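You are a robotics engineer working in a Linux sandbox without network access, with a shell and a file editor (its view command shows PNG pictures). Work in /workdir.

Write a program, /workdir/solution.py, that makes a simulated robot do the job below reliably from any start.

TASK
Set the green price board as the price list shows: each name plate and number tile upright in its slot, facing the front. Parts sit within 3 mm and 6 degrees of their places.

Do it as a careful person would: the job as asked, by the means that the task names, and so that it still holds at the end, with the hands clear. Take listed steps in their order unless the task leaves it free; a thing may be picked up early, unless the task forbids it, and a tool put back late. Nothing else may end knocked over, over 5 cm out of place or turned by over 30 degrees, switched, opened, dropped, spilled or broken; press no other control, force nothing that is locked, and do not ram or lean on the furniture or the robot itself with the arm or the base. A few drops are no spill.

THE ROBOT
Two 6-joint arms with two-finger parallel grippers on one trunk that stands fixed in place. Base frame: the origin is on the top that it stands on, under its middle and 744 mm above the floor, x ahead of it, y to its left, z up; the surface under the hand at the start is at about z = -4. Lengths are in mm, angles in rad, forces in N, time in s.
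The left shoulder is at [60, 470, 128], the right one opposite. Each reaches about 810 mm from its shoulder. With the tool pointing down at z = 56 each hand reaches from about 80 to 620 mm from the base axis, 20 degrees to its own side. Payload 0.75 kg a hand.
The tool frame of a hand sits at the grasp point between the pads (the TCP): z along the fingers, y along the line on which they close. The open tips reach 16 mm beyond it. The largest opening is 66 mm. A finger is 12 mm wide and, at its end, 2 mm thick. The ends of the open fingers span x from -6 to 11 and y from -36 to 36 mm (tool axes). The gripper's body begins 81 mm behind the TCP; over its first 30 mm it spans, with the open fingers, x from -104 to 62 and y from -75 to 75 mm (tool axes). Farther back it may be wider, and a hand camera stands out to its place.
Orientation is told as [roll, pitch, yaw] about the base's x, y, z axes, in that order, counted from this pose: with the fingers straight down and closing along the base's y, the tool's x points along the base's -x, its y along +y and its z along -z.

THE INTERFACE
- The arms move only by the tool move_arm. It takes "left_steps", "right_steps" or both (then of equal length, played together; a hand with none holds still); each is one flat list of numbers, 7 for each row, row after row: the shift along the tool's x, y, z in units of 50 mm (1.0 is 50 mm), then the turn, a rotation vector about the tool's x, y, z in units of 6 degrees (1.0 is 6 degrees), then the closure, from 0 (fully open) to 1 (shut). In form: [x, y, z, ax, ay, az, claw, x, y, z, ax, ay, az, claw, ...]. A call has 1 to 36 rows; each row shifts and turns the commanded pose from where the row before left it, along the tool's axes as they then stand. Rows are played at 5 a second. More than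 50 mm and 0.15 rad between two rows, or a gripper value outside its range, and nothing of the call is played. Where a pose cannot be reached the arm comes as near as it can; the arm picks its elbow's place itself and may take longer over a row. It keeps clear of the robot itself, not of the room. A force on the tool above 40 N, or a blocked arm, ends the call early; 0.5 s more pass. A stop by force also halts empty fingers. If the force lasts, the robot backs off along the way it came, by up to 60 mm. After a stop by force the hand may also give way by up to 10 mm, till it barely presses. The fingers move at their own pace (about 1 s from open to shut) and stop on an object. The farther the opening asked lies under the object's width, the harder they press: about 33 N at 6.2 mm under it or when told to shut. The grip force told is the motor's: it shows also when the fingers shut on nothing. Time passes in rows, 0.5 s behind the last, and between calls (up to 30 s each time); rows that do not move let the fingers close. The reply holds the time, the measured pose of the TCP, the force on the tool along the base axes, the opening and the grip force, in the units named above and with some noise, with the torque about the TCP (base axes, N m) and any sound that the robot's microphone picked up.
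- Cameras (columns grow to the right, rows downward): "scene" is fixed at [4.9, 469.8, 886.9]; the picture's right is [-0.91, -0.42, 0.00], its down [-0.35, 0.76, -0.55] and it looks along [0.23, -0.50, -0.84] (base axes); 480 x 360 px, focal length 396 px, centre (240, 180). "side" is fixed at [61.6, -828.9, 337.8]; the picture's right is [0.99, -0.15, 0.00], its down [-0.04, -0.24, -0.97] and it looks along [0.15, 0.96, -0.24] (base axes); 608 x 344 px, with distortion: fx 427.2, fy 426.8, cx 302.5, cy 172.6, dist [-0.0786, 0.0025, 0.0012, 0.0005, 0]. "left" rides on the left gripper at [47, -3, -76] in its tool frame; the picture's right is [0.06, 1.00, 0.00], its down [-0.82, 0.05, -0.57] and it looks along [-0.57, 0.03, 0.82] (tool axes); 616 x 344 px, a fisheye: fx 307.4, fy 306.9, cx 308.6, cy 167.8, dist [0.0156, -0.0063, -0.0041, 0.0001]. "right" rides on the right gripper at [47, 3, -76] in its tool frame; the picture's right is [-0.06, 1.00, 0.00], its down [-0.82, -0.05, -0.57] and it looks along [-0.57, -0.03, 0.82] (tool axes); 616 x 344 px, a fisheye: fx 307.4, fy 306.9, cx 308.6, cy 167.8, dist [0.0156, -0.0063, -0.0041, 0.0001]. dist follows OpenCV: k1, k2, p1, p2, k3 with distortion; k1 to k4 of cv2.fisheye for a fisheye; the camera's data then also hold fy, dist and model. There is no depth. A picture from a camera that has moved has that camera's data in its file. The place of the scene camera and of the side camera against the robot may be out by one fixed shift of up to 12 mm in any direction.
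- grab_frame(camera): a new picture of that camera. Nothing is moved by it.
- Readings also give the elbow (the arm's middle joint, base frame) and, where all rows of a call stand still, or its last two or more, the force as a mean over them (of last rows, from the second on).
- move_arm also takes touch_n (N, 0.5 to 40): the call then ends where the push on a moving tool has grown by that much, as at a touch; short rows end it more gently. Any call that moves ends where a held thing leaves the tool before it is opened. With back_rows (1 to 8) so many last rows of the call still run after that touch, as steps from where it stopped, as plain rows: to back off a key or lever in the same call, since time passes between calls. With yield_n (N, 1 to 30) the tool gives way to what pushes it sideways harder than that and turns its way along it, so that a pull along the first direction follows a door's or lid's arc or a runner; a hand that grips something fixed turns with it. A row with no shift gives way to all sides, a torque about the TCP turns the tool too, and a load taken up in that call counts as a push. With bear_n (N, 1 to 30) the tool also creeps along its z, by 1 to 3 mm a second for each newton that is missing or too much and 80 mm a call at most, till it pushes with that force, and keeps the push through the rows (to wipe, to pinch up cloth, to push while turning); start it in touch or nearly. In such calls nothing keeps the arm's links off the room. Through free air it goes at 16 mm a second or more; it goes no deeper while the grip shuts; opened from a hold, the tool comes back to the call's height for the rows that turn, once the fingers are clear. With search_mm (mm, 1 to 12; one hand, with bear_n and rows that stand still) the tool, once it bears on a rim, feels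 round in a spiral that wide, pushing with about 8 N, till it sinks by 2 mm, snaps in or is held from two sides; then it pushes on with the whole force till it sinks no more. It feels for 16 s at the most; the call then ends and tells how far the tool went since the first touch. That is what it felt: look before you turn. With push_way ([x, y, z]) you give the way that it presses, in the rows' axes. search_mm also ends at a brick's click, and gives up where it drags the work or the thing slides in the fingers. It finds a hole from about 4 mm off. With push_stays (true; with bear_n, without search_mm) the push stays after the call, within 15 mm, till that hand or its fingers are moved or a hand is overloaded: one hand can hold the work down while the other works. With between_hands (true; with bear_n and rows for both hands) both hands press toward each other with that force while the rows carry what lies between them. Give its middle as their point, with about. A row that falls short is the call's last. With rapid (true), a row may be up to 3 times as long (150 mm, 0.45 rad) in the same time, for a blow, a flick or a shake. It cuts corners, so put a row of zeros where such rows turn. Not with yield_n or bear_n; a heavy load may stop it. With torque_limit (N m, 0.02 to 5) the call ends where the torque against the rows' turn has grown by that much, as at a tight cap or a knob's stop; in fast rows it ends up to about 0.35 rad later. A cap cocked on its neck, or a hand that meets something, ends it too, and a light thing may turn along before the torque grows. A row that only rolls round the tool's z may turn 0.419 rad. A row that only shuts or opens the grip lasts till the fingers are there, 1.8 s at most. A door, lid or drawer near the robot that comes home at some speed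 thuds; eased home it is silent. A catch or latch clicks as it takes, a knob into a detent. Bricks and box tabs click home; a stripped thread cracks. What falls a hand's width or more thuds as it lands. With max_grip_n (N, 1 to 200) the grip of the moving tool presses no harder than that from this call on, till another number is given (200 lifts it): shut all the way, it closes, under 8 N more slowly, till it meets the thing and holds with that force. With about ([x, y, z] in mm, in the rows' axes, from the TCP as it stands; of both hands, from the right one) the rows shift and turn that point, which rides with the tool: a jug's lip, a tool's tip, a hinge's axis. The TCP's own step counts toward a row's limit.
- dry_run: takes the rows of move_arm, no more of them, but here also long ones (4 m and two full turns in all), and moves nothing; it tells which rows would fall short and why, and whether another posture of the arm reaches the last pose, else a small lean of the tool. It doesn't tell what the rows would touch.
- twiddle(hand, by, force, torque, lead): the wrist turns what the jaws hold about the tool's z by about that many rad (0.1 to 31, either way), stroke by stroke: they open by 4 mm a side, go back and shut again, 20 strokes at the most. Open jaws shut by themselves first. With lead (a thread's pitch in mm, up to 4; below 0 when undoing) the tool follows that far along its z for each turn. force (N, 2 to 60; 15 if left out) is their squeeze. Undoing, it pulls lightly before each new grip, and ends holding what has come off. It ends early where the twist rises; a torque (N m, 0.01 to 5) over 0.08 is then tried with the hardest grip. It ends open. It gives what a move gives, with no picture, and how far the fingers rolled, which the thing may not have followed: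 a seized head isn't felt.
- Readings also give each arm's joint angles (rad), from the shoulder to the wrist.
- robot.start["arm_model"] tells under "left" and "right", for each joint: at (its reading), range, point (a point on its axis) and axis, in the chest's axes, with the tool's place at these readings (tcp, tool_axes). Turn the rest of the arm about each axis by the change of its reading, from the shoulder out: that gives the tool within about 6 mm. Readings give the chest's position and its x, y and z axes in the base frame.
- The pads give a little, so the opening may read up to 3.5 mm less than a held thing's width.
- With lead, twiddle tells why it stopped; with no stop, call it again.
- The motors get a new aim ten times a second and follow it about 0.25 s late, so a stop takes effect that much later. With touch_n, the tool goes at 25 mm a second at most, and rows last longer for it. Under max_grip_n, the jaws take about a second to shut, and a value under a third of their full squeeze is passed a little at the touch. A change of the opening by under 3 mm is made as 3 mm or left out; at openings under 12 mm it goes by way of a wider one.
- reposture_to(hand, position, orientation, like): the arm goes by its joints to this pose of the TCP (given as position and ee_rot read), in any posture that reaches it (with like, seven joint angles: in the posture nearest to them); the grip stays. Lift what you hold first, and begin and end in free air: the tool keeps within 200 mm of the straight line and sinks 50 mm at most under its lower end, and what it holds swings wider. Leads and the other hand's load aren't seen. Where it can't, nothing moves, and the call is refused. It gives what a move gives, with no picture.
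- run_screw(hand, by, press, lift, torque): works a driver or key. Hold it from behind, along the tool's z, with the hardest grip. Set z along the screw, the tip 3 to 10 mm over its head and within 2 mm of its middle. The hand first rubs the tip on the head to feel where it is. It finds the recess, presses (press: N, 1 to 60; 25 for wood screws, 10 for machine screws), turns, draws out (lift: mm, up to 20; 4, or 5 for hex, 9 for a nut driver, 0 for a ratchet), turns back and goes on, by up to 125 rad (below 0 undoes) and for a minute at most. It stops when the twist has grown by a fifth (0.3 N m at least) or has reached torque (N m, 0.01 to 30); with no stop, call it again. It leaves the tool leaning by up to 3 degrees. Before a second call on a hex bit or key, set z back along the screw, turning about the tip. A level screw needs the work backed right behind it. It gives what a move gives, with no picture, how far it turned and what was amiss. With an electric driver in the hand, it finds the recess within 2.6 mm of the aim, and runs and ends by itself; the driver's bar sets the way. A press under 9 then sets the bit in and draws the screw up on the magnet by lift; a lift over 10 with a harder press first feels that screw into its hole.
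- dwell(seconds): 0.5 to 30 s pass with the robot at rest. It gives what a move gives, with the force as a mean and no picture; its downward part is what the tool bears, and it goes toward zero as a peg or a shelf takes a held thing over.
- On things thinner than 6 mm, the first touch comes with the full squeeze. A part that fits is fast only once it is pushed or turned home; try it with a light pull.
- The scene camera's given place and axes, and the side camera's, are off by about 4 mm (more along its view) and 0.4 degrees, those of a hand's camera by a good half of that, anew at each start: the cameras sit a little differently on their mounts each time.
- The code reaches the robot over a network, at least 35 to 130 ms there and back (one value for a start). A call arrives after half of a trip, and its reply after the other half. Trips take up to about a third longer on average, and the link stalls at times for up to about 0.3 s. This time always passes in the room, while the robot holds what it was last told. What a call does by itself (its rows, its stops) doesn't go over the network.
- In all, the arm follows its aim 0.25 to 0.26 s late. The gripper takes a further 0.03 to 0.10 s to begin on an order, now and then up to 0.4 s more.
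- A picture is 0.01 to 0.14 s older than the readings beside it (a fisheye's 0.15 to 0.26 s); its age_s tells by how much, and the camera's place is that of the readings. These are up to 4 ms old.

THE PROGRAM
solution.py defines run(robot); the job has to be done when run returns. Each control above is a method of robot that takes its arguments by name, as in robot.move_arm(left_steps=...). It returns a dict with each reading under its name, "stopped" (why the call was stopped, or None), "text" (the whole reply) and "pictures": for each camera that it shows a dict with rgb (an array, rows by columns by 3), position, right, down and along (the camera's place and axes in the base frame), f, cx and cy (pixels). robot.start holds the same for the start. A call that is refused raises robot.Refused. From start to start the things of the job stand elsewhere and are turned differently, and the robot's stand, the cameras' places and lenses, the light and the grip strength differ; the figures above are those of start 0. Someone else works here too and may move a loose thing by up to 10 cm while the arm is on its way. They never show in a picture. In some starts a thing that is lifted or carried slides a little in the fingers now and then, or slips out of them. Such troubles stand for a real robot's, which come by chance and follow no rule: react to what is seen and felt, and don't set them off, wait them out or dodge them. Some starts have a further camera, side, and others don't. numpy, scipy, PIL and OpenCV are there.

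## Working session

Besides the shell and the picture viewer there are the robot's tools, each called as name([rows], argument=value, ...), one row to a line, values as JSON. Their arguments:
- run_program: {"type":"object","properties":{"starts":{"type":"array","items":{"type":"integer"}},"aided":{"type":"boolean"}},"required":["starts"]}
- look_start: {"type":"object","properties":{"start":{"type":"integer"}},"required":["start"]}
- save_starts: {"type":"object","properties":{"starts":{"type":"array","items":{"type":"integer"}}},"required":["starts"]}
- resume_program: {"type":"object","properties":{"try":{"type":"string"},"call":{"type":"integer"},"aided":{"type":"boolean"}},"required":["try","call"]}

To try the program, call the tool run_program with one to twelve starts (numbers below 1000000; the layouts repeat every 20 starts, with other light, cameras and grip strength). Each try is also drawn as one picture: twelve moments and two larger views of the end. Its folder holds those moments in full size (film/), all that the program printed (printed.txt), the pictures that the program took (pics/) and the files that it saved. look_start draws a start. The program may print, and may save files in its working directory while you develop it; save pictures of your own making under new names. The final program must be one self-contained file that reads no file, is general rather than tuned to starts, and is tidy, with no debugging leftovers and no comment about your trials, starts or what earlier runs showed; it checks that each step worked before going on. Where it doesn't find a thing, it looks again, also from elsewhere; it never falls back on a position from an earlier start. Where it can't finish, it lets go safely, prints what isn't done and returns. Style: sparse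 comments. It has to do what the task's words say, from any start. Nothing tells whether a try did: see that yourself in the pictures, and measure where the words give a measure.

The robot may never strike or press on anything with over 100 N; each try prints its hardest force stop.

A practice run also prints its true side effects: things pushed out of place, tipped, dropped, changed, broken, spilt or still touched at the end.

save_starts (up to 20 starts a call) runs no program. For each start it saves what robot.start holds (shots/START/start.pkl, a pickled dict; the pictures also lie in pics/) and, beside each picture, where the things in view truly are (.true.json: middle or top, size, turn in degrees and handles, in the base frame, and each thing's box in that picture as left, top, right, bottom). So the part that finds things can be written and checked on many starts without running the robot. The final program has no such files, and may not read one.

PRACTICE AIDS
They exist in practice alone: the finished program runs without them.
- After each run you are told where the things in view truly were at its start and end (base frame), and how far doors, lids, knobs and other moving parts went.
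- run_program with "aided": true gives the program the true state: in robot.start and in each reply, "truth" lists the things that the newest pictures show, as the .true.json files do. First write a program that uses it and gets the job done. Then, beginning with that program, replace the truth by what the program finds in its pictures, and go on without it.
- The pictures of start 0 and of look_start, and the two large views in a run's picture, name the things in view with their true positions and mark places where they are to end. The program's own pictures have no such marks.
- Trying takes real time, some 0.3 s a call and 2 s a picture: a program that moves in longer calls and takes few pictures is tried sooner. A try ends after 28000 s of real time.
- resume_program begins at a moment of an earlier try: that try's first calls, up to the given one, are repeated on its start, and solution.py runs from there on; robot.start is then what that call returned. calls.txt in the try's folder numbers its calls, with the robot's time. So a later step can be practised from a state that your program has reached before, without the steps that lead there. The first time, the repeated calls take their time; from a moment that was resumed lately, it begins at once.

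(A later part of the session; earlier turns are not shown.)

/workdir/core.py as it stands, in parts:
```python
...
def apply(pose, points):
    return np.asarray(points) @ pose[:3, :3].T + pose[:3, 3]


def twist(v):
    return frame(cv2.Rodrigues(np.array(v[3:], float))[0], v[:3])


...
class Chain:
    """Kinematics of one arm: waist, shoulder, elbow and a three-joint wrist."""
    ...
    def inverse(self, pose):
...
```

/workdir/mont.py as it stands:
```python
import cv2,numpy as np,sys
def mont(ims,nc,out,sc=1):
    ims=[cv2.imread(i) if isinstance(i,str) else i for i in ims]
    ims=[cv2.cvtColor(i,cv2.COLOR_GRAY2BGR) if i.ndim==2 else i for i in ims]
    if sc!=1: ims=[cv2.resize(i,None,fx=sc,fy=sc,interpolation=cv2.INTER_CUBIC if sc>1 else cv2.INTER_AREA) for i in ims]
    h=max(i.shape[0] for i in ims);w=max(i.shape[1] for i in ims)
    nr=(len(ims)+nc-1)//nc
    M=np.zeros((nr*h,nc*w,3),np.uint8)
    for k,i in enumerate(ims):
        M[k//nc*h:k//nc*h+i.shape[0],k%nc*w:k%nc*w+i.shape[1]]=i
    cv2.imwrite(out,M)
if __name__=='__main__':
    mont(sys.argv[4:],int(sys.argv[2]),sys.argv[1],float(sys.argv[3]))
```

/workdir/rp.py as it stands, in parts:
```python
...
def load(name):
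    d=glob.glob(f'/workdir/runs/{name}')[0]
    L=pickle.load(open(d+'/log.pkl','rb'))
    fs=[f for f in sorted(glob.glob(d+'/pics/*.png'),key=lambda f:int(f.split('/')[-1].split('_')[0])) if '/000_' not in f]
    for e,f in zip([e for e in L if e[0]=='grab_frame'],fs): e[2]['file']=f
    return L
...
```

```bash
cd /workdir && cat src/4_arm.py src/5_reading.py
```

```text
# ---------------------------------------------------------------- the arms

WIDE, NARROW = 66.0, 22.0
DOWN = frame(np.diag([-1.0, 1.0, -1.0]))


def hand_points(opening):
    fingers = np.linspace(FINGER[:-1], FINGER[1:], 4).reshape(-1, 3) + [0, opening / 2, 0]
    body = corners(np.linspace(-104, 62, 9), np.linspace(-75, 75, 8), [-81])
    return np.vstack([fingers, fingers * [1, -1, 1], body, corners([35, 65], [-20, 0, 20], [-66])])


class Dropped(Trouble):
    """The held part has left the fingers."""


class Arm:
    """One arm with its camera. Its moves make up for the play of the joints."""

    def __init__(self, robot, side, world):
        self.robot, self.side, self.world = robot, side, world
        self.outward = 1 if side == "left" else -1
        self.chain = Chain(robot.start["arm_model"][side], np.array(robot.start["chest position"]))
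        self.note(robot.start)
        self.aim, self.gap, self.pictured = self.reading, WIDE, self.q
        self.mount = inv(self.reading) @ Shot(robot.start["pictures"][side]).told_pose
        self.part = self.hold = self.blank = None
        # How far each joint's command leads it when it moves down and up.
        self.lead = np.array([[-0.004, -0.025, -0.013, -0.004, -0.008, -0.004],
                              [0.004, 0.012, 0.013, 0.004, 0.008, 0.004]])

    def note(self, reply):
        turned = Rotation.from_euler("xyz", reply[f"{self.side}_ee_rot"]).as_matrix()
        self.reading = frame(turned, reply[f"{self.side}_position"]) @ DOWN
        self.q = self.chain.inverse(self.reading)
        self.opening = reply[f"{self.side}_opening"]

    def pose(self):
        return self.world.tool(self, self.q)

    def rows(self, poses):
        rows, last = [], self.aim
        for pose in poses:
            step = untwist(inv(last) @ pose)
            n = 1 + int(max(np.linalg.norm(step[:3]) / 48, np.linalg.norm(step[3:]) / 0.145))
            for k in range(n):
                part = untwist(inv(twist(step * k / n)) @ twist(step * (k + 1) / n))
                rows.append([*(part[:3] / 50), *(part[3:] / DEG / 6), 1 - self.gap / WIDE])
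            last = pose
        return np.array(rows)

    def play(self, poses):
        rows = self.rows(poses)
        self.aim = poses[-1]
        for k in range(0, len(rows), 36):
            reply = self.robot.move_arm(**{f"{self.side}_steps": rows[k:k + 36].ravel().tolist()})
            self.note(reply)
            fault = reply["stopped"] or next((key for key in reply if "out of reach" in key), None)
            if fault:
                self.aim = self.reading
                raise Trouble(f"{self.side} arm: {fault}")

    def reaches(self, poses):
        rows, last = [], self.aim
        for pose in (self.chain.forward(self.world.joints(self, pose)[0]) for pose in poses):
            step = untwist(inv(last) @ pose)
            rows += [*(step[:3] / 50).tolist(), *(step[3:] / DEG / 6).tolist(), 0.0]
            last = pose
        return not any("fall short" in key for key in self.robot.dry_run(**{f"{self.side}_steps": rows}))

    def set_gap(self, gap):
        self.gap = gap
        self.play([self.aim] * 2)

    def steer(self, targets, pause=1):
        """Brings the joints' readings through the targets, and learns by how much they trail."""
        start, every = self.q, np.arange(6)
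        order, at, way, orders = self.chain.inverse(self.aim), self.q, np.full(6, -1), []
        for target in targets:
            moves = abs(target - at) > 0.0009
            way, at = np.where(moves, target > at, way), np.where(moves, target, at)
            order = np.where(moves, target + self.lead[way, every], order)
            order = np.clip(order, self.chain.limits[:, 0] + 0.005, self.chain.limits[:, 1] - 0.005)
            orders.append(self.chain.forward(order))
        self.play(orders + orders[-1:] * pause)
        change = np.where(way >= 0, order - self.q - self.lead[way, every], 0)
        self.lead[way, every] += change
        self.lead[1] = np.maximum(self.lead[1], self.lead[0] + 0.003)

    def glide(self, poses, stride=32.0):
        """Moves through true poses, easing in and out."""
        poses, path = [self.pose(), *poses], [self.q]
        for a, b in zip(poses, poses[1:]):
            step = untwist(inv(a) @ b)
            n = 1 + int(np.linalg.norm(step[:3]) / 10)
            path += [self.world.joints(self, a @ twist(step * (k + 1) / n))[0] for k in range(n)]
        path = np.array(path)
        places = np.array([self.chain.forward(q)[:3, 3] for q in path])
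        steps = np.maximum(np.linalg.norm(np.diff(places, axis=0), axis=1), 250 * abs(np.diff(path, axis=0)).max(1))
        gone = np.r_[0, np.cumsum(steps + 1e-6)]
        marks = gone[-1] * np.sin(np.linspace(0, np.pi / 2, 3 + int(1.57 * gone[-1] / stride))[1:]) ** 2
        self.steer(np.column_stack([np.interp(marks, gone, joint) for joint in path.T]))

    def miss(self, goal, point=(0, 0, 0)):
        return apply(goal, point) - apply(self.pose(), point)

    def settle(self, goal, point=(0, 0, 0), within=0.7):
        for _ in range(4):
            if np.linalg.norm(self.miss(goal, point) * [1, 1, 0.4]) < within:
                break
            self.steer([self.world.joints(self, goal)[0]])

    def outline(self):
        points = hand_points(max(self.gap, self.opening))
        if self.part:
            half = self.part.width / 2
            points = np.vstack([points, apply(self.hold, corners(np.linspace(-half, half, 8), [0], [0]))])
        return points

    def route(self, goal):
        """True poses from here to the goal: up, across above everything, and down."""
        start, end, points = self.pose(), self.world.joints(self, goal)[0], self.outline()
        hub = self.chain.shoulder[:2]
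        nearest = min(np.linalg.norm(start[:2, 3] - hub), np.linalg.norm(goal[:2, 3] - hub), 250)
        count = 2 + int(max(np.linalg.norm(goal[:3, 3] - start[:3, 3]) / 15, abs(end - self.q).max() / 0.08))
        across, heights = [], []
        for share in np.linspace(0, 1, count):
            pose = self.world.tool(self, self.q + share * (end - self.q))
            pose[:3, 3] = start[:3, 3] + share * (goal[:3, 3] - start[:3, 3])
            pose[:2, 3] = hub + unit(pose[:2, 3] - hub) * max(np.linalg.norm(pose[:2, 3] - hub), nearest)
            across.append(pose)
            heights.append(pose[2, 3] + max(0.0, 20 - self.world.headroom(apply(pose, points), 14)))
        heights = ndimage.maximum_filter1d(heights, 3, mode="nearest")
        heights = np.minimum(np.maximum.accumulate(heights), np.maximum.accumulate(heights[::-1])[::-1])
        return [shift(z=height - pose[2, 3]) @ pose for pose, height in zip(across, heights)] + [goal]

    def travel(self, goal):
        self.glide(self.route(goal))

    def station(self, x, y, z, yaw=0.0, lean=0.0):
        """A pose on the arm's own side, with the fingers down."""
        return shift(x, self.outward * y, z) @ turn("z", self.outward * yaw * DEG) @ turn("y", -lean * DEG) @ DOWN

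    def park(self):
        rest = self.station(300, 520, 290, 10, -15)
        if np.linalg.norm(self.miss(rest)) > 40:
            self.travel(rest)

    def snap(self):
        return Shot(self.robot.grab_frame(camera=self.side)["pictures"][self.side])

    def calibrate(self):
        """Finds how the camera sits on the hand, from its view of the fingers."""
        shots = []
        for gap in (12.0, WIDE):
            self.set_gap(gap)
            shots.append((self.snap(), self.opening))
        self.mount, quality = fit_mount(self.mount, shots)
        self.blank = shots[-1][0]
        self.blank.hide_fingers(self.mount, self.opening)
        return quality

    def shoot(self):
        shot = self.snap()
        shot.hide_fingers(self.mount, self.opening)
        self.world.drift(self, abs(self.q - self.pictured).sum())
        self.pictured = self.q
        return shot


# ---------------------------------------------------------------- reading

class Face:
    """A printed area (x0, x1, z0, z1) at a pose on a thing, with the clearest picture of it so far."""

    def __init__(self, thing, pose, box, margin, needed):
        self.thing, self.pose, self.box, self.margin, self.needed = thing, pose, box, margin, needed
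        self.probes = apply(pose, corners(np.linspace(*box[:2], 6), [-1], np.linspace(*box[2:], 3)))
        self.image, self.clarity = None, 0.0

    def capture(self, shot, view):
        x0, x1, z0, z1 = self.box + self.margin * np.array([-1, 1, -1, 1])
        x, z = np.meshgrid(np.arange(x0, x1, 0.5), np.arange(z1, z0, -0.5))
        self.image = shot.sample(shot.rgb, shot.project(apply(view @ self.pose, np.dstack([x, 0 * x, z]))))


def slot_face(slot):
    half = slot.width / 2 - 4
    return Face(slot.thing, slot.seat @ shift(y=-THICK / 2), (-half, half, 17, 48), 4, 0.6)


def list_faces(sheet):
    """The list's names and digits, in the order of the board's slots."""
    boxes = [(-186, 22, -22, 9)] + [(x - 14, x + 14, -20, 20) for x in FIGURES[1:]]
    return [Face(sheet, SHEET @ shift(z=line), box, 10, 0.45) for line in LINES for box in boxes]


class Reader:
    """Works out how well faces of one thing show from a place, and where they would show best."""

    def __init__(self, world, faces):
        self.world, self.faces, self.thing = world, faces, faces[0].thing
        self.probes = np.array([face.probes for face in faces])

    def done(self):
        return all(face.clarity >= 1 for face in self.faces)

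    def clarity(self, eye):
        """Each face's resolution from the eye (in the thing's frame) against what it needs; 0 if hidden."""
        sight = self.probes - eye
        hidden = np.zeros(len(self.faces), bool)
        for solid, pose in self.world.around(self.world.pose(self.thing)):
            hidden |= (solid.cast(shift(*-eye) @ pose, sight.reshape(-1, 3))[0] < 1).reshape(len(hidden), -1).any(1)
        scale = 307 * (sight.mean(1) @ self.faces[0].pose[:3, 1]) / (sight.mean(1) ** 2).sum(1)
        return np.maximum(scale, 0) * ~hidden / [face.needed for face in self.faces]

    def framed(self, shot, view, border):
        return shot.sample(shot.room, shot.project(apply(view, self.probes))).min(1) > border

    def offer(self, shot, view):
        for face, clarity in zip(self.faces, self.clarity(inv(view)[:3, 3]) * self.framed(shot, view, 4)):
            if clarity > face.clarity:
                face.clarity = clarity
                face.capture(shot, view)

    def vantages(self, arms):
        """Pairs of arm and hand pose, the most telling first."""
        wanted = np.array([face.clarity < 1 for face in self.faces])
        stand, middle, found = self.world.pose(self.thing), self.probes[wanted].mean((0, 1)), []
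        hands = [turn("z", yaw * DEG) @ turn("y", -lean * DEG) @ DOWN
                 for yaw in range(-180, 180, 20) for lean in (-24, -12, 0, 12, 24)]
        for side, up, far in itertools.product((0, -20, 20, -40, 40), (25, 38, 50, 60), (170, 230, 310, 400)):
            eye = middle + apply(turn("z", side * DEG) @ turn("x", -up * DEG), (0, -far, 0))
            clarity = self.clarity(eye)
            worth = wanted * (clarity > 1.08) * (2 + np.minimum(clarity, 1.7))
            for hand in hands if worth.any() else ():
                camera = frame((hand @ arms[0].mount)[:3, :3], apply(stand, eye))
                gain = worth @ self.framed(arms[0].blank, inv(camera) @ stand, 13)
                for arm in arms if gain else ():
                    pose = camera @ inv(arm.mount)
                    found.append((gain * (1 - 0.01 * abs(arm.chain.inverse(pose) - arm.q).sum()), arm, pose))
        return [entry[1:] for entry in sorted(found, key=lambda entry: -entry[0])]
```

```bash
cd /workdir && cat src/6_task.py src/dev.py src/x1.py build.py rp.py ed.py
```

```text
# ---------------------------------------------------------------- the job

PAD = np.array([4.0, 0.0, 10.0])
# Hand poses (x, y, z, yaw, lean) from which the table is searched.
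LOOKOUTS = [[(200, 340, 320, 0, -10), (210, 90, 300, -10, 5)],
            [(120, 230, 300, -10, -10), (130, 90, 300, -10, -8), (270, 90, 300, -10, 20)],
            [(250, 450, 320, -45, 0), (300, 300, 320, -20, 5), (300, 150, 320, 10, 15), (300, 40, 300, -30, 20)]]


def grip_pose(way, lean, along):
    """The hand's pose on a part: fingers on its faces, the camera to its left (way 1) or right (-1)."""
    return (shift(-way * along, 0, TALL - 14) @ turn("z", (1 - way) * np.pi / 2) @ DOWN
            @ turn("y", -lean * DEG) @ shift(*-PAD))


class Job:
    def __init__(self, robot):
        self.world = World()
        self.arms = [Arm(robot, side, self.world) for side in ("left", "right")]

    def use(self, arm):
        for other in self.arms:
            if other is not arm:
                other.park()

    def ease(self, arm, pose):
        """How comfortably the arm holds a pose; below zero it cannot."""
        q, leeway = self.world.joints(arm, pose)
        near = apply(pose, np.vstack([hand_points(WIDE), [0, 0, -200]]))[:, :2]
        return min(leeway - 0.08, (np.linalg.norm(near - arm.chain.shoulder[:2], axis=1).min() - 45) / 200,
                   (np.linalg.norm(near, axis=1).min() - 45) / 100)

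    def survey(self):
        for arm in self.arms:
            arm.glide([shift(z=max(0.0, 280 - arm.pose()[2, 3])) @ arm.pose()])
            arm.park()
            arm.calibrate()
        for lookouts, arm in itertools.product(LOOKOUTS, self.arms):
            if lookouts is LOOKOUTS[0] or self.missing():
                self.use(arm)
                for lookout in lookouts:
                    arm.travel(arm.station(*lookout))
                    self.scan(arm)
        if self.missing():
            raise Trouble("not found: " + ", ".join(self.missing()))

    def missing(self):
        return [thing.name for thing in (*self.world.things, self.world.sheet) if not thing.found]

    def scan(self, arm):
        world, shot = self.world, arm.shoot()
        for thing in sorted(world.things, key=lambda t: not t.found):
            if thing.found:
                world.track(arm, shot, thing)
            else:
                world.discover(arm, shot, thing)
        if world.board.found:
            world.discover_sheet(arm, shot)

    def read(self, faces):
        """Takes pictures until each of the faces has been seen clearly."""
        world, reader = self.world, Reader(self.world, faces)
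        for _ in range(5):
            views = (view for view in reader.vantages(self.arms) if self.ease(*view) > 0.1
                     and world.headroom(apply(view[1], hand_points(WIDE)), 25) > 25)
            arm, pose = next(((arm, pose) for arm, pose in itertools.islice(views, 20) if arm.reaches([pose])), (0, 0))
            if not arm:
                break
            self.use(arm)
            arm.gap = WIDE
            arm.travel(pose)
            shot = arm.shoot()
            fits = {thing: world.track(arm, shot, thing) for thing in world.things}
            if reader.thing is world.sheet:
                world.discover_sheet(arm, shot)
            if fits.get(reader.thing, True):
                reader.offer(shot, inv(world.camera(arm)) @ world.pose(reader.thing))
            if reader.done():
                return faces
        raise Trouble(f"cannot read the {reader.thing.name}")

    def plan(self, source, target):
        """The arm and the grip that suit both slots best."""
        seats, plans = [self.world.seat(slot) for slot in (source, target)], []
        along = max(0.0, source.part.width / 2 - 28)
        for arm, way, lean in itertools.product(self.arms, (1, -1), range(-40, 41, 5)):
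            grip = grip_pose(way, lean, along)
            poses = [shift(z=z) @ seat @ grip for seat in seats for z in (0, 75)]
            ease = min(self.ease(arm, pose) for pose in poses)
            roll = max(abs(self.world.joints(arm, pose)[0][5]) for pose in poses)
            if ease > 0:
                plans.append((min(ease, 0.5) - 0.01 * abs(lean - 5) - 0.03 * roll, arm, grip, poses))
        for _, arm, grip, poses in sorted(plans, key=lambda plan: -plan[0])[:12]:
            if arm.reaches(poses):
                return arm, grip
        raise Trouble("out of reach")

    def look(self, arm, thing, must=False):
        shot = arm.shoot()
        if arm.part:
            shot.hide([shot.hull(inv(self.world.mount(arm)) @ arm.hold, arm.part.box + [-2, 2, -1, 1, 0, 0, 0])])
        fit = self.world.track(arm, shot, thing)
        if must and not fit:
            raise Trouble(f"the {thing.name} is not where it was")
        return fit

    def take(self, arm, slot, grip):
        def above(height):
            return shift(z=height) @ self.world.seat(slot) @ grip

        arm.gap = WIDE
        arm.travel(above(75))
        self.look(arm, slot.thing, True)
        arm.gap = NARROW
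        arm.glide([above(28)], 15)
        self.look(arm, slot.thing)
        arm.glide([above(22), above(0)], 12)
        arm.settle(above(0), PAD)
        arm.set_gap(0.0)
        hold = inv(arm.pose()) @ self.world.seat(slot)
        off = untwist(hold @ grip)
        arm.part, arm.hold, slot.part = slot.part, twist(off * [1, 0, 1, 0, 1, 0]) @ inv(grip), None
        arm.glide([shift(z=25) @ arm.pose()], 8)

    def put(self, arm, slot):
        def above(height):
            return shift(z=height) @ self.world.seat(slot) @ inv(arm.hold)

        arm.travel(above(70))
        self.look(arm, slot.thing, True)
        arm.glide([above(58), above(slot.depth + 8)], 14)
        arm.settle(above(slot.depth + 8), arm.hold[:3, 3], 1.5)
        self.look(arm, slot.thing)
        arm.settle(above(slot.depth + 3), arm.hold[:3, 3])
        arm.glide([above(slot.depth - 6)], 4)
        self.look(arm, slot.thing)
        if arm.miss(above(slot.depth - 6))[2] > -2.5:
            arm.glide([above(0)], 4)
        arm.set_gap(18.0)
        arm.part, slot.part = None, arm.part
        self.look(arm, slot.thing)
        arm.glide([shift(z=35) @ arm.pose()], 12)
        self.look(arm, slot.thing)

    def move(self, source, target):
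        arm, grip = self.plan(source, target)
        self.use(arm)
        self.take(arm, source, grip)
        self.put(arm, target)




# ================================================================ DEV HARNESS
import pickle, time, traceback
np.set_printoptions(suppress=True, precision=1, linewidth=170)
LOG, NOTES, JOB = [], [], []


def dbg(*a):
    NOTES.append(f"[{len(LOG) - 1}] " + " ".join(str(x) for x in a))


class Spy:
    def __init__(self, robot):
        self.r, self.start, self.Refused = robot, robot.start, robot.Refused
        LOG.append(("start", {}, robot.start, None))

    def __getattr__(self, name):
        def call(**k):
            reply = getattr(self.r, name)(**k)
            slim = dict(reply)
            slim["pictures"] = {c: {a: b for a, b in p.items() if a != "rgb"} for c, p in reply.get("pictures", {}).items()}
            state = None
            if JOB:
                w = JOB[0].world
                state = dict(x=w.state.copy(), P=w.doubt.copy() if name == "grab_frame" else None,
                             cells={getattr(t, "name", t): c for t, c in w.cells.items()},
                             filled={t.name: [s.part.width if s.part else 0 for s in t.slots] for t in w.things},
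                             arms={a.side: dict(aim=a.aim, q=a.q, mount=a.mount, hold=a.hold, lead=a.lead.copy(), opening=a.opening,
                                                part=a.part.width if a.part else 0) for a in JOB[0].arms})
            LOG.append((name, k, slim, state))
            odd = [f"{a}: {b}" for a, b in reply.items() if not (a.startswith(("left_", "right_", "chest")) or "joints allow" in a
                   or a in ("text", "time_s", "truth", "pictures", "taken") or b is None)]
            if odd:
                dbg(name, str(odd)[:400])
            return reply
        return call


def traced(cls, name, show):
    plain = getattr(cls, name)

    def wrapped(self, *a, **k):
        out = plain(self, *a, **k)
        text = show(self, out, *a, **k)
        if text:
            dbg(name, text)
        return out
    setattr(cls, name, wrapped)


def show_fit(w, f, arm, shot, t, *a, **k):
    return f"{arm.side} {t.name} " + (f"q{f.quality:.2f} s{f.support:.0f} {w.state[w.cells[t]] * [1, 1, 1 / DEG]} z{w.level:.1f}" if f else "-")


traced(World, "track", show_fit)
traced(World, "discover", show_fit)
traced(World, "discover_sheet", lambda w, ok, *a: ok and f"{w.state[w.cells[w.sheet]] * [1, 1, 1 / DEG]}")
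traced(Arm, "calibrate", lambda a, q: f"{a.side} {q} {a.mount[:3, 3]}")
traced(Arm, "settle", lambda a, _, goal, point=(0, 0, 0), *r, **k: f"{a.miss(goal, point)}")
traced(Arm, "glide", lambda a, _, poses, *r, **k: f"{a.side} to {poses[-1][:3, 3]} miss {a.miss(poses[-1])} F{np.array(LOG[-1][2][a.side + '_contact_force'])} o{a.opening}")


def run(robot):
    t0 = time.process_time()
    try:
        JOB.append(Job(Spy(robot)))
        dev_main(JOB[0])
    except Exception:
        print(traceback.format_exc()[-420:])
    finally:
        pickle.dump(LOG, open("log.pkl", "wb"))
        open("notes.txt", "w").write("\n".join(NOTES) + "\n")
        print("calls", len(LOG), "cpu", round(time.process_time() - t0))


def dev_main(job):
    job.survey()
    w = job.world
    B = w.board.slots
    F = [job.read(f) for f in (list_faces(w.sheet), [slot_face(s) for s in w.plates.slots], [slot_face(s) for s in w.tiles.slots])]
    pickle.dump([[(f.image, f.clarity) for f in g] for g in F], open("faces.pkl", "wb"))
    for s, t in ((0, 1), (9, 2), (6, 3), (2, 5), (5, 6), (10, 7), (1, 9), (7, 10), (11, 11)):
        dbg("MOVE", s, t)
        job.move(w.tiles.slots[s], B[t])
    for s, t in ((3, 0), (0, 4), (1, 8)):
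        dbg("MOVE", s, t)
        job.move(w.plates.slots[s], B[t])
    F.append(job.read([slot_face(s) for s in B]))
    pickle.dump([[(f.image, f.clarity) for f in g] for g in F], open("faces.pkl", "wb"))
    job.use(None)
import glob,sys
core=''.join(open(f).read() for f in sorted(glob.glob('/workdir/src/[0-9]*.py'))).rstrip()+'\n'
open('/workdir/core.py','w').write(core)
if len(sys.argv)>1:
    extra='' if sys.argv[1]=='final' else open('/workdir/src/dev.py').read()+''.join(open(f).read() for f in sys.argv[2:])
    open('/workdir/solution.py','w').write(core+extra)
"""Replay helpers: L=load('005_start0'); w,a,sh=scene(L,i)"""
import pickle,glob,sys,cv2,numpy as np
from core import *
import core
from mont import mont
np.set_printoptions(suppress=True,precision=2,linewidth=170)
class R: pass
def load(name):
    d=glob.glob(f'/workdir/runs/{name}')[0]
    L=pickle.load(open(d+'/log.pkl','rb'))
    fs=[f for f in sorted(glob.glob(d+'/pics/*.png'),key=lambda f:int(f.split('/')[-1].split('_')[0])) if '/000_' not in f]
    for e,f in zip([e for e in L if e[0]=='grab_frame'],fs): e[2]['file']=f
    return L
def pics(L): return [i for i,e in enumerate(L) if e[0]=='grab_frame']
def picture(e):
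    p=dict(e[2]['pictures'][e[1]['camera']]);p['rgb']=cv2.imread(e[2]['file'])[...,::-1];return p
def state(L,i):
    st=L[i][3];w=World();w.state=st['x'].copy();w.doubt=None if st['P'] is None else st['P'].copy()
    for t in w.things+[w.sheet]:
        if t.name in st['cells']: w.cells[t]=st['cells'][t.name];t.found=True
        for s,f in zip(t.slots,st['filled'].get(t.name,[])): s.part=Part(f) if f else None
    r=R();r.start=L[0][2];arms={}
    for h,d in st['arms'].items():
        a=Arm(r,h,w);a.__dict__.update(d);a.part=Part(d['part']) if d['part'] else None;arms[h]=a
    return w,arms
def scene(L,i):
    w,arms=state(L,i);a=arms[L[i][1]['camera']]
    sh=Shot(picture(L[i]));sh.hide_fingers(a.mount,a.opening)
    prev=[j for j in pics(L) if j<i and L[j][1]['camera']==a.side]
    w.drift(a,abs(a.q-L[prev[-1]][3]['arms'][a.side]['q']).sum() if prev else 9)
    return w,a,sh
def draw(sh,fits,sc=2,gain=1):
    im=cv2.resize((255*(sh.rgb[...,::-1]/255)**(1/gain)).astype(np.uint8),None,fx=sc,fy=sc,interpolation=cv2.INTER_CUBIC)
    for f in fits:
        if f is None or not hasattr(f,'agree') or len(f.agree)!=len(f.edges.marks): continue
        for p,ok in zip(sh.project(apply(f.view,f.edges.marks)),f.agree):
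            cv2.circle(im,tuple(np.round(((p+.5)*sc-.5)*8).astype(int)),8,(0,255,0) if ok else (0,0,255),-1,cv2.LINE_AA,3)
    return im
def truth(L,i):
    tr={}
    for e in L[:i+1]:
        for t in e[2].get('truth') or []: tr[t['name']]=t
    return tr
def rawfit(w,a,sh,t):
    view,jac=w.expect(a,t);return Fit(sh,t.solid(),view,2*jac@w.doubt@jac.T,w.around(w.pose(t),t))
def sub(p,*pairs):
    s=open(p).read()
    for a,b in pairs:
        assert s.count(a)==1,(p,a,s.count(a));s=s.replace(a,b)
    open(p,'w').write(s)
def cut(p,a,b,new):
    s=open(p).read();i=s.index(a);j=s.index(b,i+1) if b else len(s);open(p,'w').write(s[:i]+new+s[j:])
```

```bash
cd /workdir && cat fr.py; ls runs; sed -n 1,60p runs/008_start1/notes.txt | cut -c1-170
```

```text
from rp import *
rows=[]
for r,name in enumerate(sys.argv[1:]):
    L=load(name)
    for i,e in enumerate(L[:-1]):
        if e[0]!='move_arm' or e[2]['stopped']: continue
        h=list(e[1])[0].split('_')[0];ch=Chain(L[0][2]['arm_model'][h],np.array(L[0][2]['chest position']))
        a,b=e[3]['arms'][h],L[i+1][3]['arms'][h]
        if len(e[1][h+'_steps'])>=36*7: continue
        rows.append((r*2+(h=='right'),i,ch.inverse(a['aim']),a['q'],b['q'],ch.load(b['q']),np.linalg.norm(e[2][h+'_contact_force']),b['part'],np.delete(e[2][h+'_joint angles'],2)))
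g=np.array([r[0] for r in rows]);c,q0,q1,ld=[np.array([r[k] for r in rows]) for k in(2,3,4,5)];F=np.array([r[6] for r in rows])
pickle.dump(rows,open('fr.pkl','wb'))
ims=[];cols=[(0,0,255),(255,0,0),(0,160,0),(0,160,255),(200,0,200),(160,160,0),(0,0,0),(120,120,120)]
for j in range(6):
    im=np.full((450,620,3),255,np.uint8);sc=[.012,.07,.03,.015,.02,.012][j];x=ld[:,j] if j in(1,2,3,4) else q1[:,j]
    for k in np.flatnonzero(F<6):
        d=q1[k,j]-q0[k,j]
        if abs(d)>.003: cv2.drawMarker(im,(int(10+600*(x[k]-x.min())/np.ptp(x)),int(225-225*(c[k,j]-q1[k,j])/sc)),cols[g[k]%8],cv2.MARKER_CROSS if d>0 else cv2.MARKER_SQUARE,6 if d>0 else 3)
    cv2.line(im,(0,225),(620,225),(0,0,0));cv2.putText(im,f'j{j} +-{sc} x {x.min():.2f}..{x.max():.2f}',(5,15),0,.5,(0,0,0));ims.append(im)
mont(ims,3,'v/m.png')
002_start0
003_start17
003_start5
003_start7
004_start1
004_start11
004_start12
004_start15
004_start18
004_start2
004_start6
004_start8
005_start0
006_start0
007_start0
008_start1
008_start15
008_start3
008_start6
009_start6
[1] glide left to [283.4  64.8 280. ] miss [ 0.6 -0.7 -1.9] F[-3.8  5.1 -3.9] o66.1
[2] glide left to [300. 520. 290.] miss [-1.2 -3.7  2.3] F[-2.3 -0.2 -2.1] o66.1
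[6] calibrate left 0.9739583333333334 [ 45.9  -2.  -76.9]
[7] glide right to [ 286.5 -209.   317.7] miss [0. 0. 0.] F[ 0.3 -0.4  0.5] o66.1
[8] glide right to [ 300. -520.  290.] miss [0.5 2.3 4.5] F[ 0.  -0.4  1.8] o66.1
[12] calibrate right 0.9479166666666666 [ 45.4   6.7 -77. ]
[13] glide left to [200. 340. 320.] miss [ 4.6 -0.9 -1.9] F[ 2.1 -1.4  2.2] o65.8
[14] discover left price board q0.96 s366 [ 258.5   40.3 -110.6] z-4.9
[14] discover left tile holder -
[14] discover left plate holder q0.90 s339 [309.  357.2 -80.1] z-4.9
[15] glide left to [210.  90. 300.] miss [ 5.5  0.5 -2.4] F[ 0.5  1.2 -1. ] o65.8
[16] track left price board q0.98 s708 [ 267.8   38.1 -109.2] z-6.0
[16] track left plate holder q0.90 s265 [313.7 357.2 -78.7] z-5.9
[16] discover left tile holder -
[17] glide left to [300. 520. 290.] miss [-1.3  3.4  2.6] F[ 0.5 -0.6  0.3] o65.8
[18] glide right to [ 200. -340.  320.] miss [ 3.5  0.7 -4.7] F[2.3 1.8 1.6] o65.5
[19] track right price board q0.97 s194 [ 264.8   39.8 -109.3] z-6.0
[19] track right plate holder -
[19] discover right tile holder q0.97 s170 [ 139.7 -256.6  -84.1] z-5.4
[20] glide right to [210. -90. 300.] miss [ 3.3 -1.   1.1] F[ 0.4 -1.2  0.1] o65.5
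[21] track right price board q0.97 s506 [ 267.2   43.1 -108.9] z-5.5
[21] track right tile holder -
[21] track right plate holder q0.85 s111 [312.6 362.4 -78.3] z-5.3
[21] discover_sheet [512.1 -42.  -93.9]
[22] dry_run ['every row is in reach: ']
[23] glide right to [ 296.2 -131.8  247.8] miss [ 5.5 -6.7  5.6] F[1.3 4.8 2.3] o65.5
[24] track right price board -
[24] track right tile holder -
[24] track right plate holder -
[24] discover_sheet [512.5 -43.4 -95.8]
[25] dry_run ['every row is in reach: ']
[26] glide right to [ 300. -520.  290.] miss [ 0.2  1.4 -0. ] F[-3.4  0.1 -1.8] o65.5
[27] glide left to [355.  203.8 204.2] miss [ 4.9  5.8 -5.2] F[1.  0.  1.7] o65.8
[28] track left price board q0.96 s446 [ 268.4   42.8 -109.1] z-6.2
[28] track left tile holder q0.93 s28 [ 143.5 -254.7  -84. ] z-6.1
[28] track left plate holder -
[29] dry_run ['every row is in reach: ']
[30] glide left to [136.2 263.9 162.4] miss [2.9 2.1 1.5] F[ 1.3 -1.1  0.9] o65.8
[31] track left price board q0.76 s257 [ 268.    42.8 -109.1] z-6.1
[31] track left tile holder -
[31] track left plate holder q0.90 s323 [313.4 361.7 -78.4] z-6.5
[32] dry_run ['every row is in reach: ']
[33] glide left to [338.1 379.7 141.7] miss [4.4 5.8 0.7] F[-0.9  0.2  0.3] o65.8
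[34] track left price board -
[34] track left tile holder -
[34] track left plate holder q0.95 s159 [313.5 361.8 -78.4] z-6.5
[35] dry_run ['every row is in reach: ']
[36] glide left to [300. 520. 290.] miss [-1.9  1.   2.6] F[-2.9 -1.1 -1.9] o65.8
[37] glide right to [  20.1 -319.4  107.7] miss [ 0.2 -0.7 -0.1] F[ 0.6 -0.8  1.9] o65.5
[38] track right price board q0.83 s35 [ 266.8   42.9 -109.1] z-6.8
[38] track right tile holder q0.92 s490 [ 142.2 -253.6  -84. ] z-7.3
[38] track right plate holder -
[39] dry_run ['every row is in reach: ']
[40] glide right to [   8.4 -233.6   60. ] miss [3.  1.7 0.5] F[-0.3 -0.1  2.2] o65.5
[41] track right price board q0.64 s60 [ 266.7   43.4 -109.1] z-7.3
[41] track right tile holder q0.82 s234 [ 141.9 -253.9  -84. ] z-7.0
[41] track right plate holder -
[41] MOVE 0 1
[42] dry_run ['every row is in reach: ']
[43] glide right to [  88.6 -187.   123.3] miss [ 1.8 -1.3 -0.8] F[-1.4 -2.3 -0.9] o65.5
```

```bash
cd /workdir && python3 fr.py 007_start0 008_start1 008_start3 008_start6 008_start15 009_start6 && cat > t.py <<'E'
from rp import *
rows=pickle.load(open('fr.pkl','rb'))
g=np.array([r[0] for r in rows]);c,q0,q1,ld=[np.array([r[k] for r in rows]) for k in(2,3,4,5)];F=np.array([r[6] for r in rows])
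for j in range(6):
    d=q1[:,j]-q0[:,j];k=(F<6)&(abs(d)>.003)&(abs(q1-q0).max(1)<.25)
    s=np.sign(d[k]);y=1000*(c-q1)[k,j];L=ld[k,j]
    A=np.c_[np.ones(k.sum()),L,s,s*abs(L)];w=np.ones(len(y))
    for _ in range(10):
        p=np.linalg.lstsq(A*w[:,None],y*w,rcond=None)[0];r=y-A@p;w=1/np.sqrt(1+(r/4)**2)
    print(j,k.sum(),p,'mad',1.48*np.median(abs(r)).round(2),'L',np.percentile(L,[5,50,95]))
    print('   per arm centre',np.array([np.median(r[g[k]==a]) for a in np.unique(g[k])]),'half',np.array([np.median((r*s)[g[k]==a]) for a in np.unique(g[k])]))
E
python3 t.py
```

```text
0 144 [-1.59  0.    1.34  0.  ] mad 3.3892 L [0. 0. 0.]
   per arm centre [29.57 -1.48  0.42  2.83 -0.57  1.95  7.85 -3.59] half [-29.57   0.48  -0.76   0.56   1.44  -1.81  -7.85   0.93]
1 254 [10.99 -3.01  9.83  1.29] mad 3.9072 L [1.65 5.6  8.11]
   per arm centre [-4.76 -0.7   2.41  2.49 17.21 -0.05 -1.13 -7.61] half [-3.4   0.56  1.26  1.4  17.21 -0.74 -1.13 -7.61]
2 353 [-5.55  1.33  9.28 -0.86] mad 4.5732 L [2.78 3.19 3.5 ]
   per arm centre [ 1.32  1.11 -2.73 -4.27 -8.57  1.19  6.14  0.82] half [-0.38  0.53 -0.34 -0.99  8.57  1.03  0.25 -0.1 ]
3 283 [ 7.77 15.89  1.27 28.27] mad 6.5416 L [-0.15 -0.03  0.  ]
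   per arm centre [ -2.58   0.19  -7.19   0.02 -24.03   1.02   0.93   4.87] half [-2.06 -0.5   0.2   2.27 24.03  0.87 -0.93  2.81]
4 356 [-0.58 -7.89  2.31 20.95] mad 4.5584 L [-0.04  0.04  0.11]
   per arm centre [-1.3  -0.23  6.25  1.45  6.72 -1.93 -3.58  0.37] half [-0.68  0.13 -4.16  0.2   6.72  0.43 -0.23 -0.35]
5 322 [-3.25  0.    1.49  0.  ] mad 4.7952 L [0. 0. 0.]
   per arm centre [31.52  1.   -1.98  3.84 -0.25  0.27  7.68 -1.46] half [-31.52  -0.91  -0.46   1.01   0.8    0.18  -9.13  -0.26]
```

```bash
cd /workdir && cat > t.py <<'E'
from rp import *
from scipy.optimize import least_squares
FR=np.array([2.5,10,5,2.5,4,3.5])/1000
for name in '007_start0 008_start1 008_start3 008_start6'.split():
  L=load(name)
  for h in('left','right'):
    ch=Chain(L[0][2]['arm_model'][h],np.array(L[0][2]['chest position']));D=[]
    for i,e in enumerate(L[:-1]):
        if e[0]!='move_arm' or e[2]['stopped'] or h+'_steps' not in e[1] or len(e[1][h+'_steps'])>=36*7: continue
        if np.linalg.norm(e[2][h+'_contact_force'])>6: continue
        D.append((e[3]['arms'][h]['aim'],L[i+1][3]['arms'][h]['q']))
    if len(D)<30: continue
    def res(p):
        T=twist(p[:6]);out=[]
        for aim,q in D:
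            ld=ch.load(q)*[0,1,0,0,0,0]/1000
            out.append((ch.inverse(T@aim)-q-[0,.01,0,0,0,0]+2.85*ld)/(FR+1.35*ld+.002))
        return np.ravel(out)
    r=least_squares(res,np.zeros(6),x_scale=[1,1,1,.003,.003,.003],loss='soft_l1')
    p0=np.array(L[0][2][h+'_position'])
    print(name,h,len(D),'start rot',np.array(L[0][2][h+'_ee_rot'])*1000,'fit rot',r.x[3:]*1000,'shift',apply(twist(r.x),p0)-p0,'rms',res(np.zeros(6)).reshape(-1,6).std(0),r.fun.reshape(-1,6).std(0))
E
python3 t.py
```

```text
007_start0 right 97 start rot [-5.  9.  0.] fit rot [ 5.84 -9.28  0.93] shift [-1.62 -0.41  3.64] rms [1.08 0.74 1.01 1.09 0.77 1.12] [0.84 0.76 1.03 0.66 0.76 0.89]
008_start1 right 139 start rot [-5.  5.  2.] fit rot [  9.49 -10.62  -2.38] shift [-1.23 -1.49  5.17] rms [0.76 0.83 0.94 1.34 0.81 1.19] [0.52 0.87 0.91 0.75 0.72 0.84]
008_start3 left 56 start rot [14.  9.  0.] fit rot [-18.13 -11.88  -1.21] shift [-0.93  1.04  9.18] rms [1.61 0.65 1.22 1.84 0.77 1.68] [0.66 0.72 1.17 0.65 0.73 0.87]
008_start3 right 146 start rot [-7.  7.  0.] fit rot [  7.61 -13.41   0.6 ] shift [-2.21 -1.33  5.68] rms [0.9  0.8  1.15 1.6  1.06 1.14] [0.61 0.83 1.13 0.81 1.05 0.79]
008_start6 right 137 start rot [-5. 11.  0.] fit rot [  1.02 -14.99  -0.15] shift [-0.9  -0.38  5.86] rms [0.5  0.79 1.13 1.45 0.91 0.83] [0.53 0.79 1.13 0.73 0.9  0.7 ]
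```

```bash
cd /workdir && cat > t.py <<'E'
from rp import *
L=load('008_start1')
print(L[1][2]['text'][:1500]);print(L[22][2]['text'][:600])
for k in range(20):
    s=pickle.load(open(f'shots/{k}/start.pkl','rb'));print(k,s['left_position'],s['left_ee_rot'],s['right_position'],s['right_ee_rot'],list(s['pictures']))
E
python3 t.py
```

```text
time_s: 1.2
left_position: [282.8, 65.5, 281.9]
left_ee_rot: [0.009, 0.004, 0.0]
left_contact_force: [-3.8, 5.1, -3.9]
left_moment: [-0.09, -0.07, -0.01]
left_opening: 66.1
left_grip_force: 0.0
left_joint angles: [1.066, 0.452, 0.0, 0.745, 0.0, 1.955, 1.066]
left_elbow: [149.2, 308.0, 372.0]
right_position: [286.5, -209.0, 317.7]
right_ee_rot: [-0.005, 0.005, 0.002]
right_contact_force: [0.4, 0.9, 0.6]
right_moment: [0.0, 0.01, 0.01]
right_opening: 66.1
right_grip_force: 0.0
right_joint angles: [0.855, 0.005, 0.0, 1.264, 0.002, 1.881, 0.853]
right_elbow: [99.9, -424.1, 427.9]
left joints allow a turn about the tool's z of: [4.014, -1.92]
chest position: [-0.1, -0.3, 128.1]
chest axes: [[1.0, 0.0, 0.0], [0.0, 1.0, 0.0], [0.0, 0.0, 1.0]]
every row is in reach
0 [289.5, 18.5, 234.8] [0.016, 0.007, -0.002] [305.7, -285.8, 333.6] [-0.005, 0.009, 0.0] ['scene', 'right', 'left', 'side']
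1 [283.4, 64.8, 270.3] [0.012, 0.007, 0.0] [286.5, -209.0, 317.7] [-0.005, 0.005, 0.002] ['scene', 'right', 'left', 'side']
2 [346.0, 76.2, 236.7] [0.012, 0.007, -0.002] [274.4, -224.9, 307.0] [-0.009, 0.007, 0.0] ['scene', 'right', 'left', 'side']
3 [348.6, 64.1, 231.2] [0.014, 0.009, 0.0] [348.8, -231.1, 254.1] [-0.007, 0.007, 0.0] ['scene', 'right', 'left', 'side']
4 [347.2, 72.8, 237.8] [0.01, 0.009, 0.0] [290.5, -202.9, 270.1] [-0.009, 0.005, 0.002] ['scene', 'right', 'left', 'side']
5 [289.1, 32.5, 237.0] [0.014, 0.007, -0.002] [314.2, -276.7, 280.0] [-0.009, 0.01, 0.0] ['scene', 'right', 'left', 'side']
6 [288.9, 34.6, 261.7] [0.016, 0.007, -0.002] [414.0, -376.0, 257.8] [-0.005, 0.011, 0.0] ['scene', 'right', 'left', 'side']
7 [343.6, 87.8, 231.8] [0.012, 0.007, -0.002] [301.6, -185.6, 272.1] [-0.009, 0.007, 0.0] ['scene', 'right', 'left', 'side']
8 [395.7, 469.4, 255.9] [0.002, 0.012, 0.0] [367.9, -449.5, 259.6] [-0.003, 0.011, 0.002] ['scene', 'right', 'left', 'side']
9 [343.4, 86.4, 238.8] [0.011, 0.009, -0.004] [310.3, -171.4, 239.3] [-0.008, 0.009, 0.002] ['scene', 'right', 'left', 'side']
10 [345.1, 81.5, 236.1] [0.014, 0.009, 0.0] [280.3, -217.7, 295.2] [-0.007, 0.005, 0.0] ['scene', 'right', 'left', 'side']
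11 [340.0, 100.7, 237.1] [0.014, 0.009, 0.0] [306.0, -179.3, 290.5] [-0.011, 0.009, 0.0] ['scene', 'right', 'left', 'side']
12 [331.0, 125.9, 236.5] [0.01, 0.005, -0.002] [291.3, -202.7, 309.0] [-0.007, 0.005, 0.0] ['scene', 'right', 'left', 'side']
13 [349.3, 58.6, 238.1] [0.01, 0.01, -0.002] [302.2, -185.9, 290.0] [-0.011, 0.009, -0.002] ['scene', 'right', 'left', 'side']
14 [290.8, 7.0, 237.3] [0.013, 0.007, -0.002] [339.7, -308.3, 238.7] [-0.005, 0.01, 0.002] ['scene', 'right', 'left', 'side']
15 [338.6, 104.3, 236.1] [0.012, 0.009, -0.002] [346.4, -234.1, 237.7] [-0.009, 0.009, 0.0] ['scene', 'right', 'left', 'side']
16 [345.2, 80.1, 230.6] [0.014, 0.01, 0.0] [311.0, -170.1, 266.8] [-0.01, 0.008, 0.0] ['scene', 'right', 'left', 'side']
17 [349.7, 58.9, 236.4] [0.012, 0.009, 0.0] [303.9, -288.8, 332.1] [-0.007, 0.007, 0.0] ['scene', 'right', 'left', 'side']
18 [349.4, 60.0, 239.2] [0.012, 0.009, -0.002] [303.1, -183.6, 296.0] [-0.007, 0.007, 0.002] ['scene', 'right', 'left', 'side']
19 [289.6, 21.1, 237.5] [0.014, 0.007, -0.002] [345.6, -307.3, 240.5] [-0.009, 0.007, 0.0] ['scene', 'right', 'left', 'side']
```

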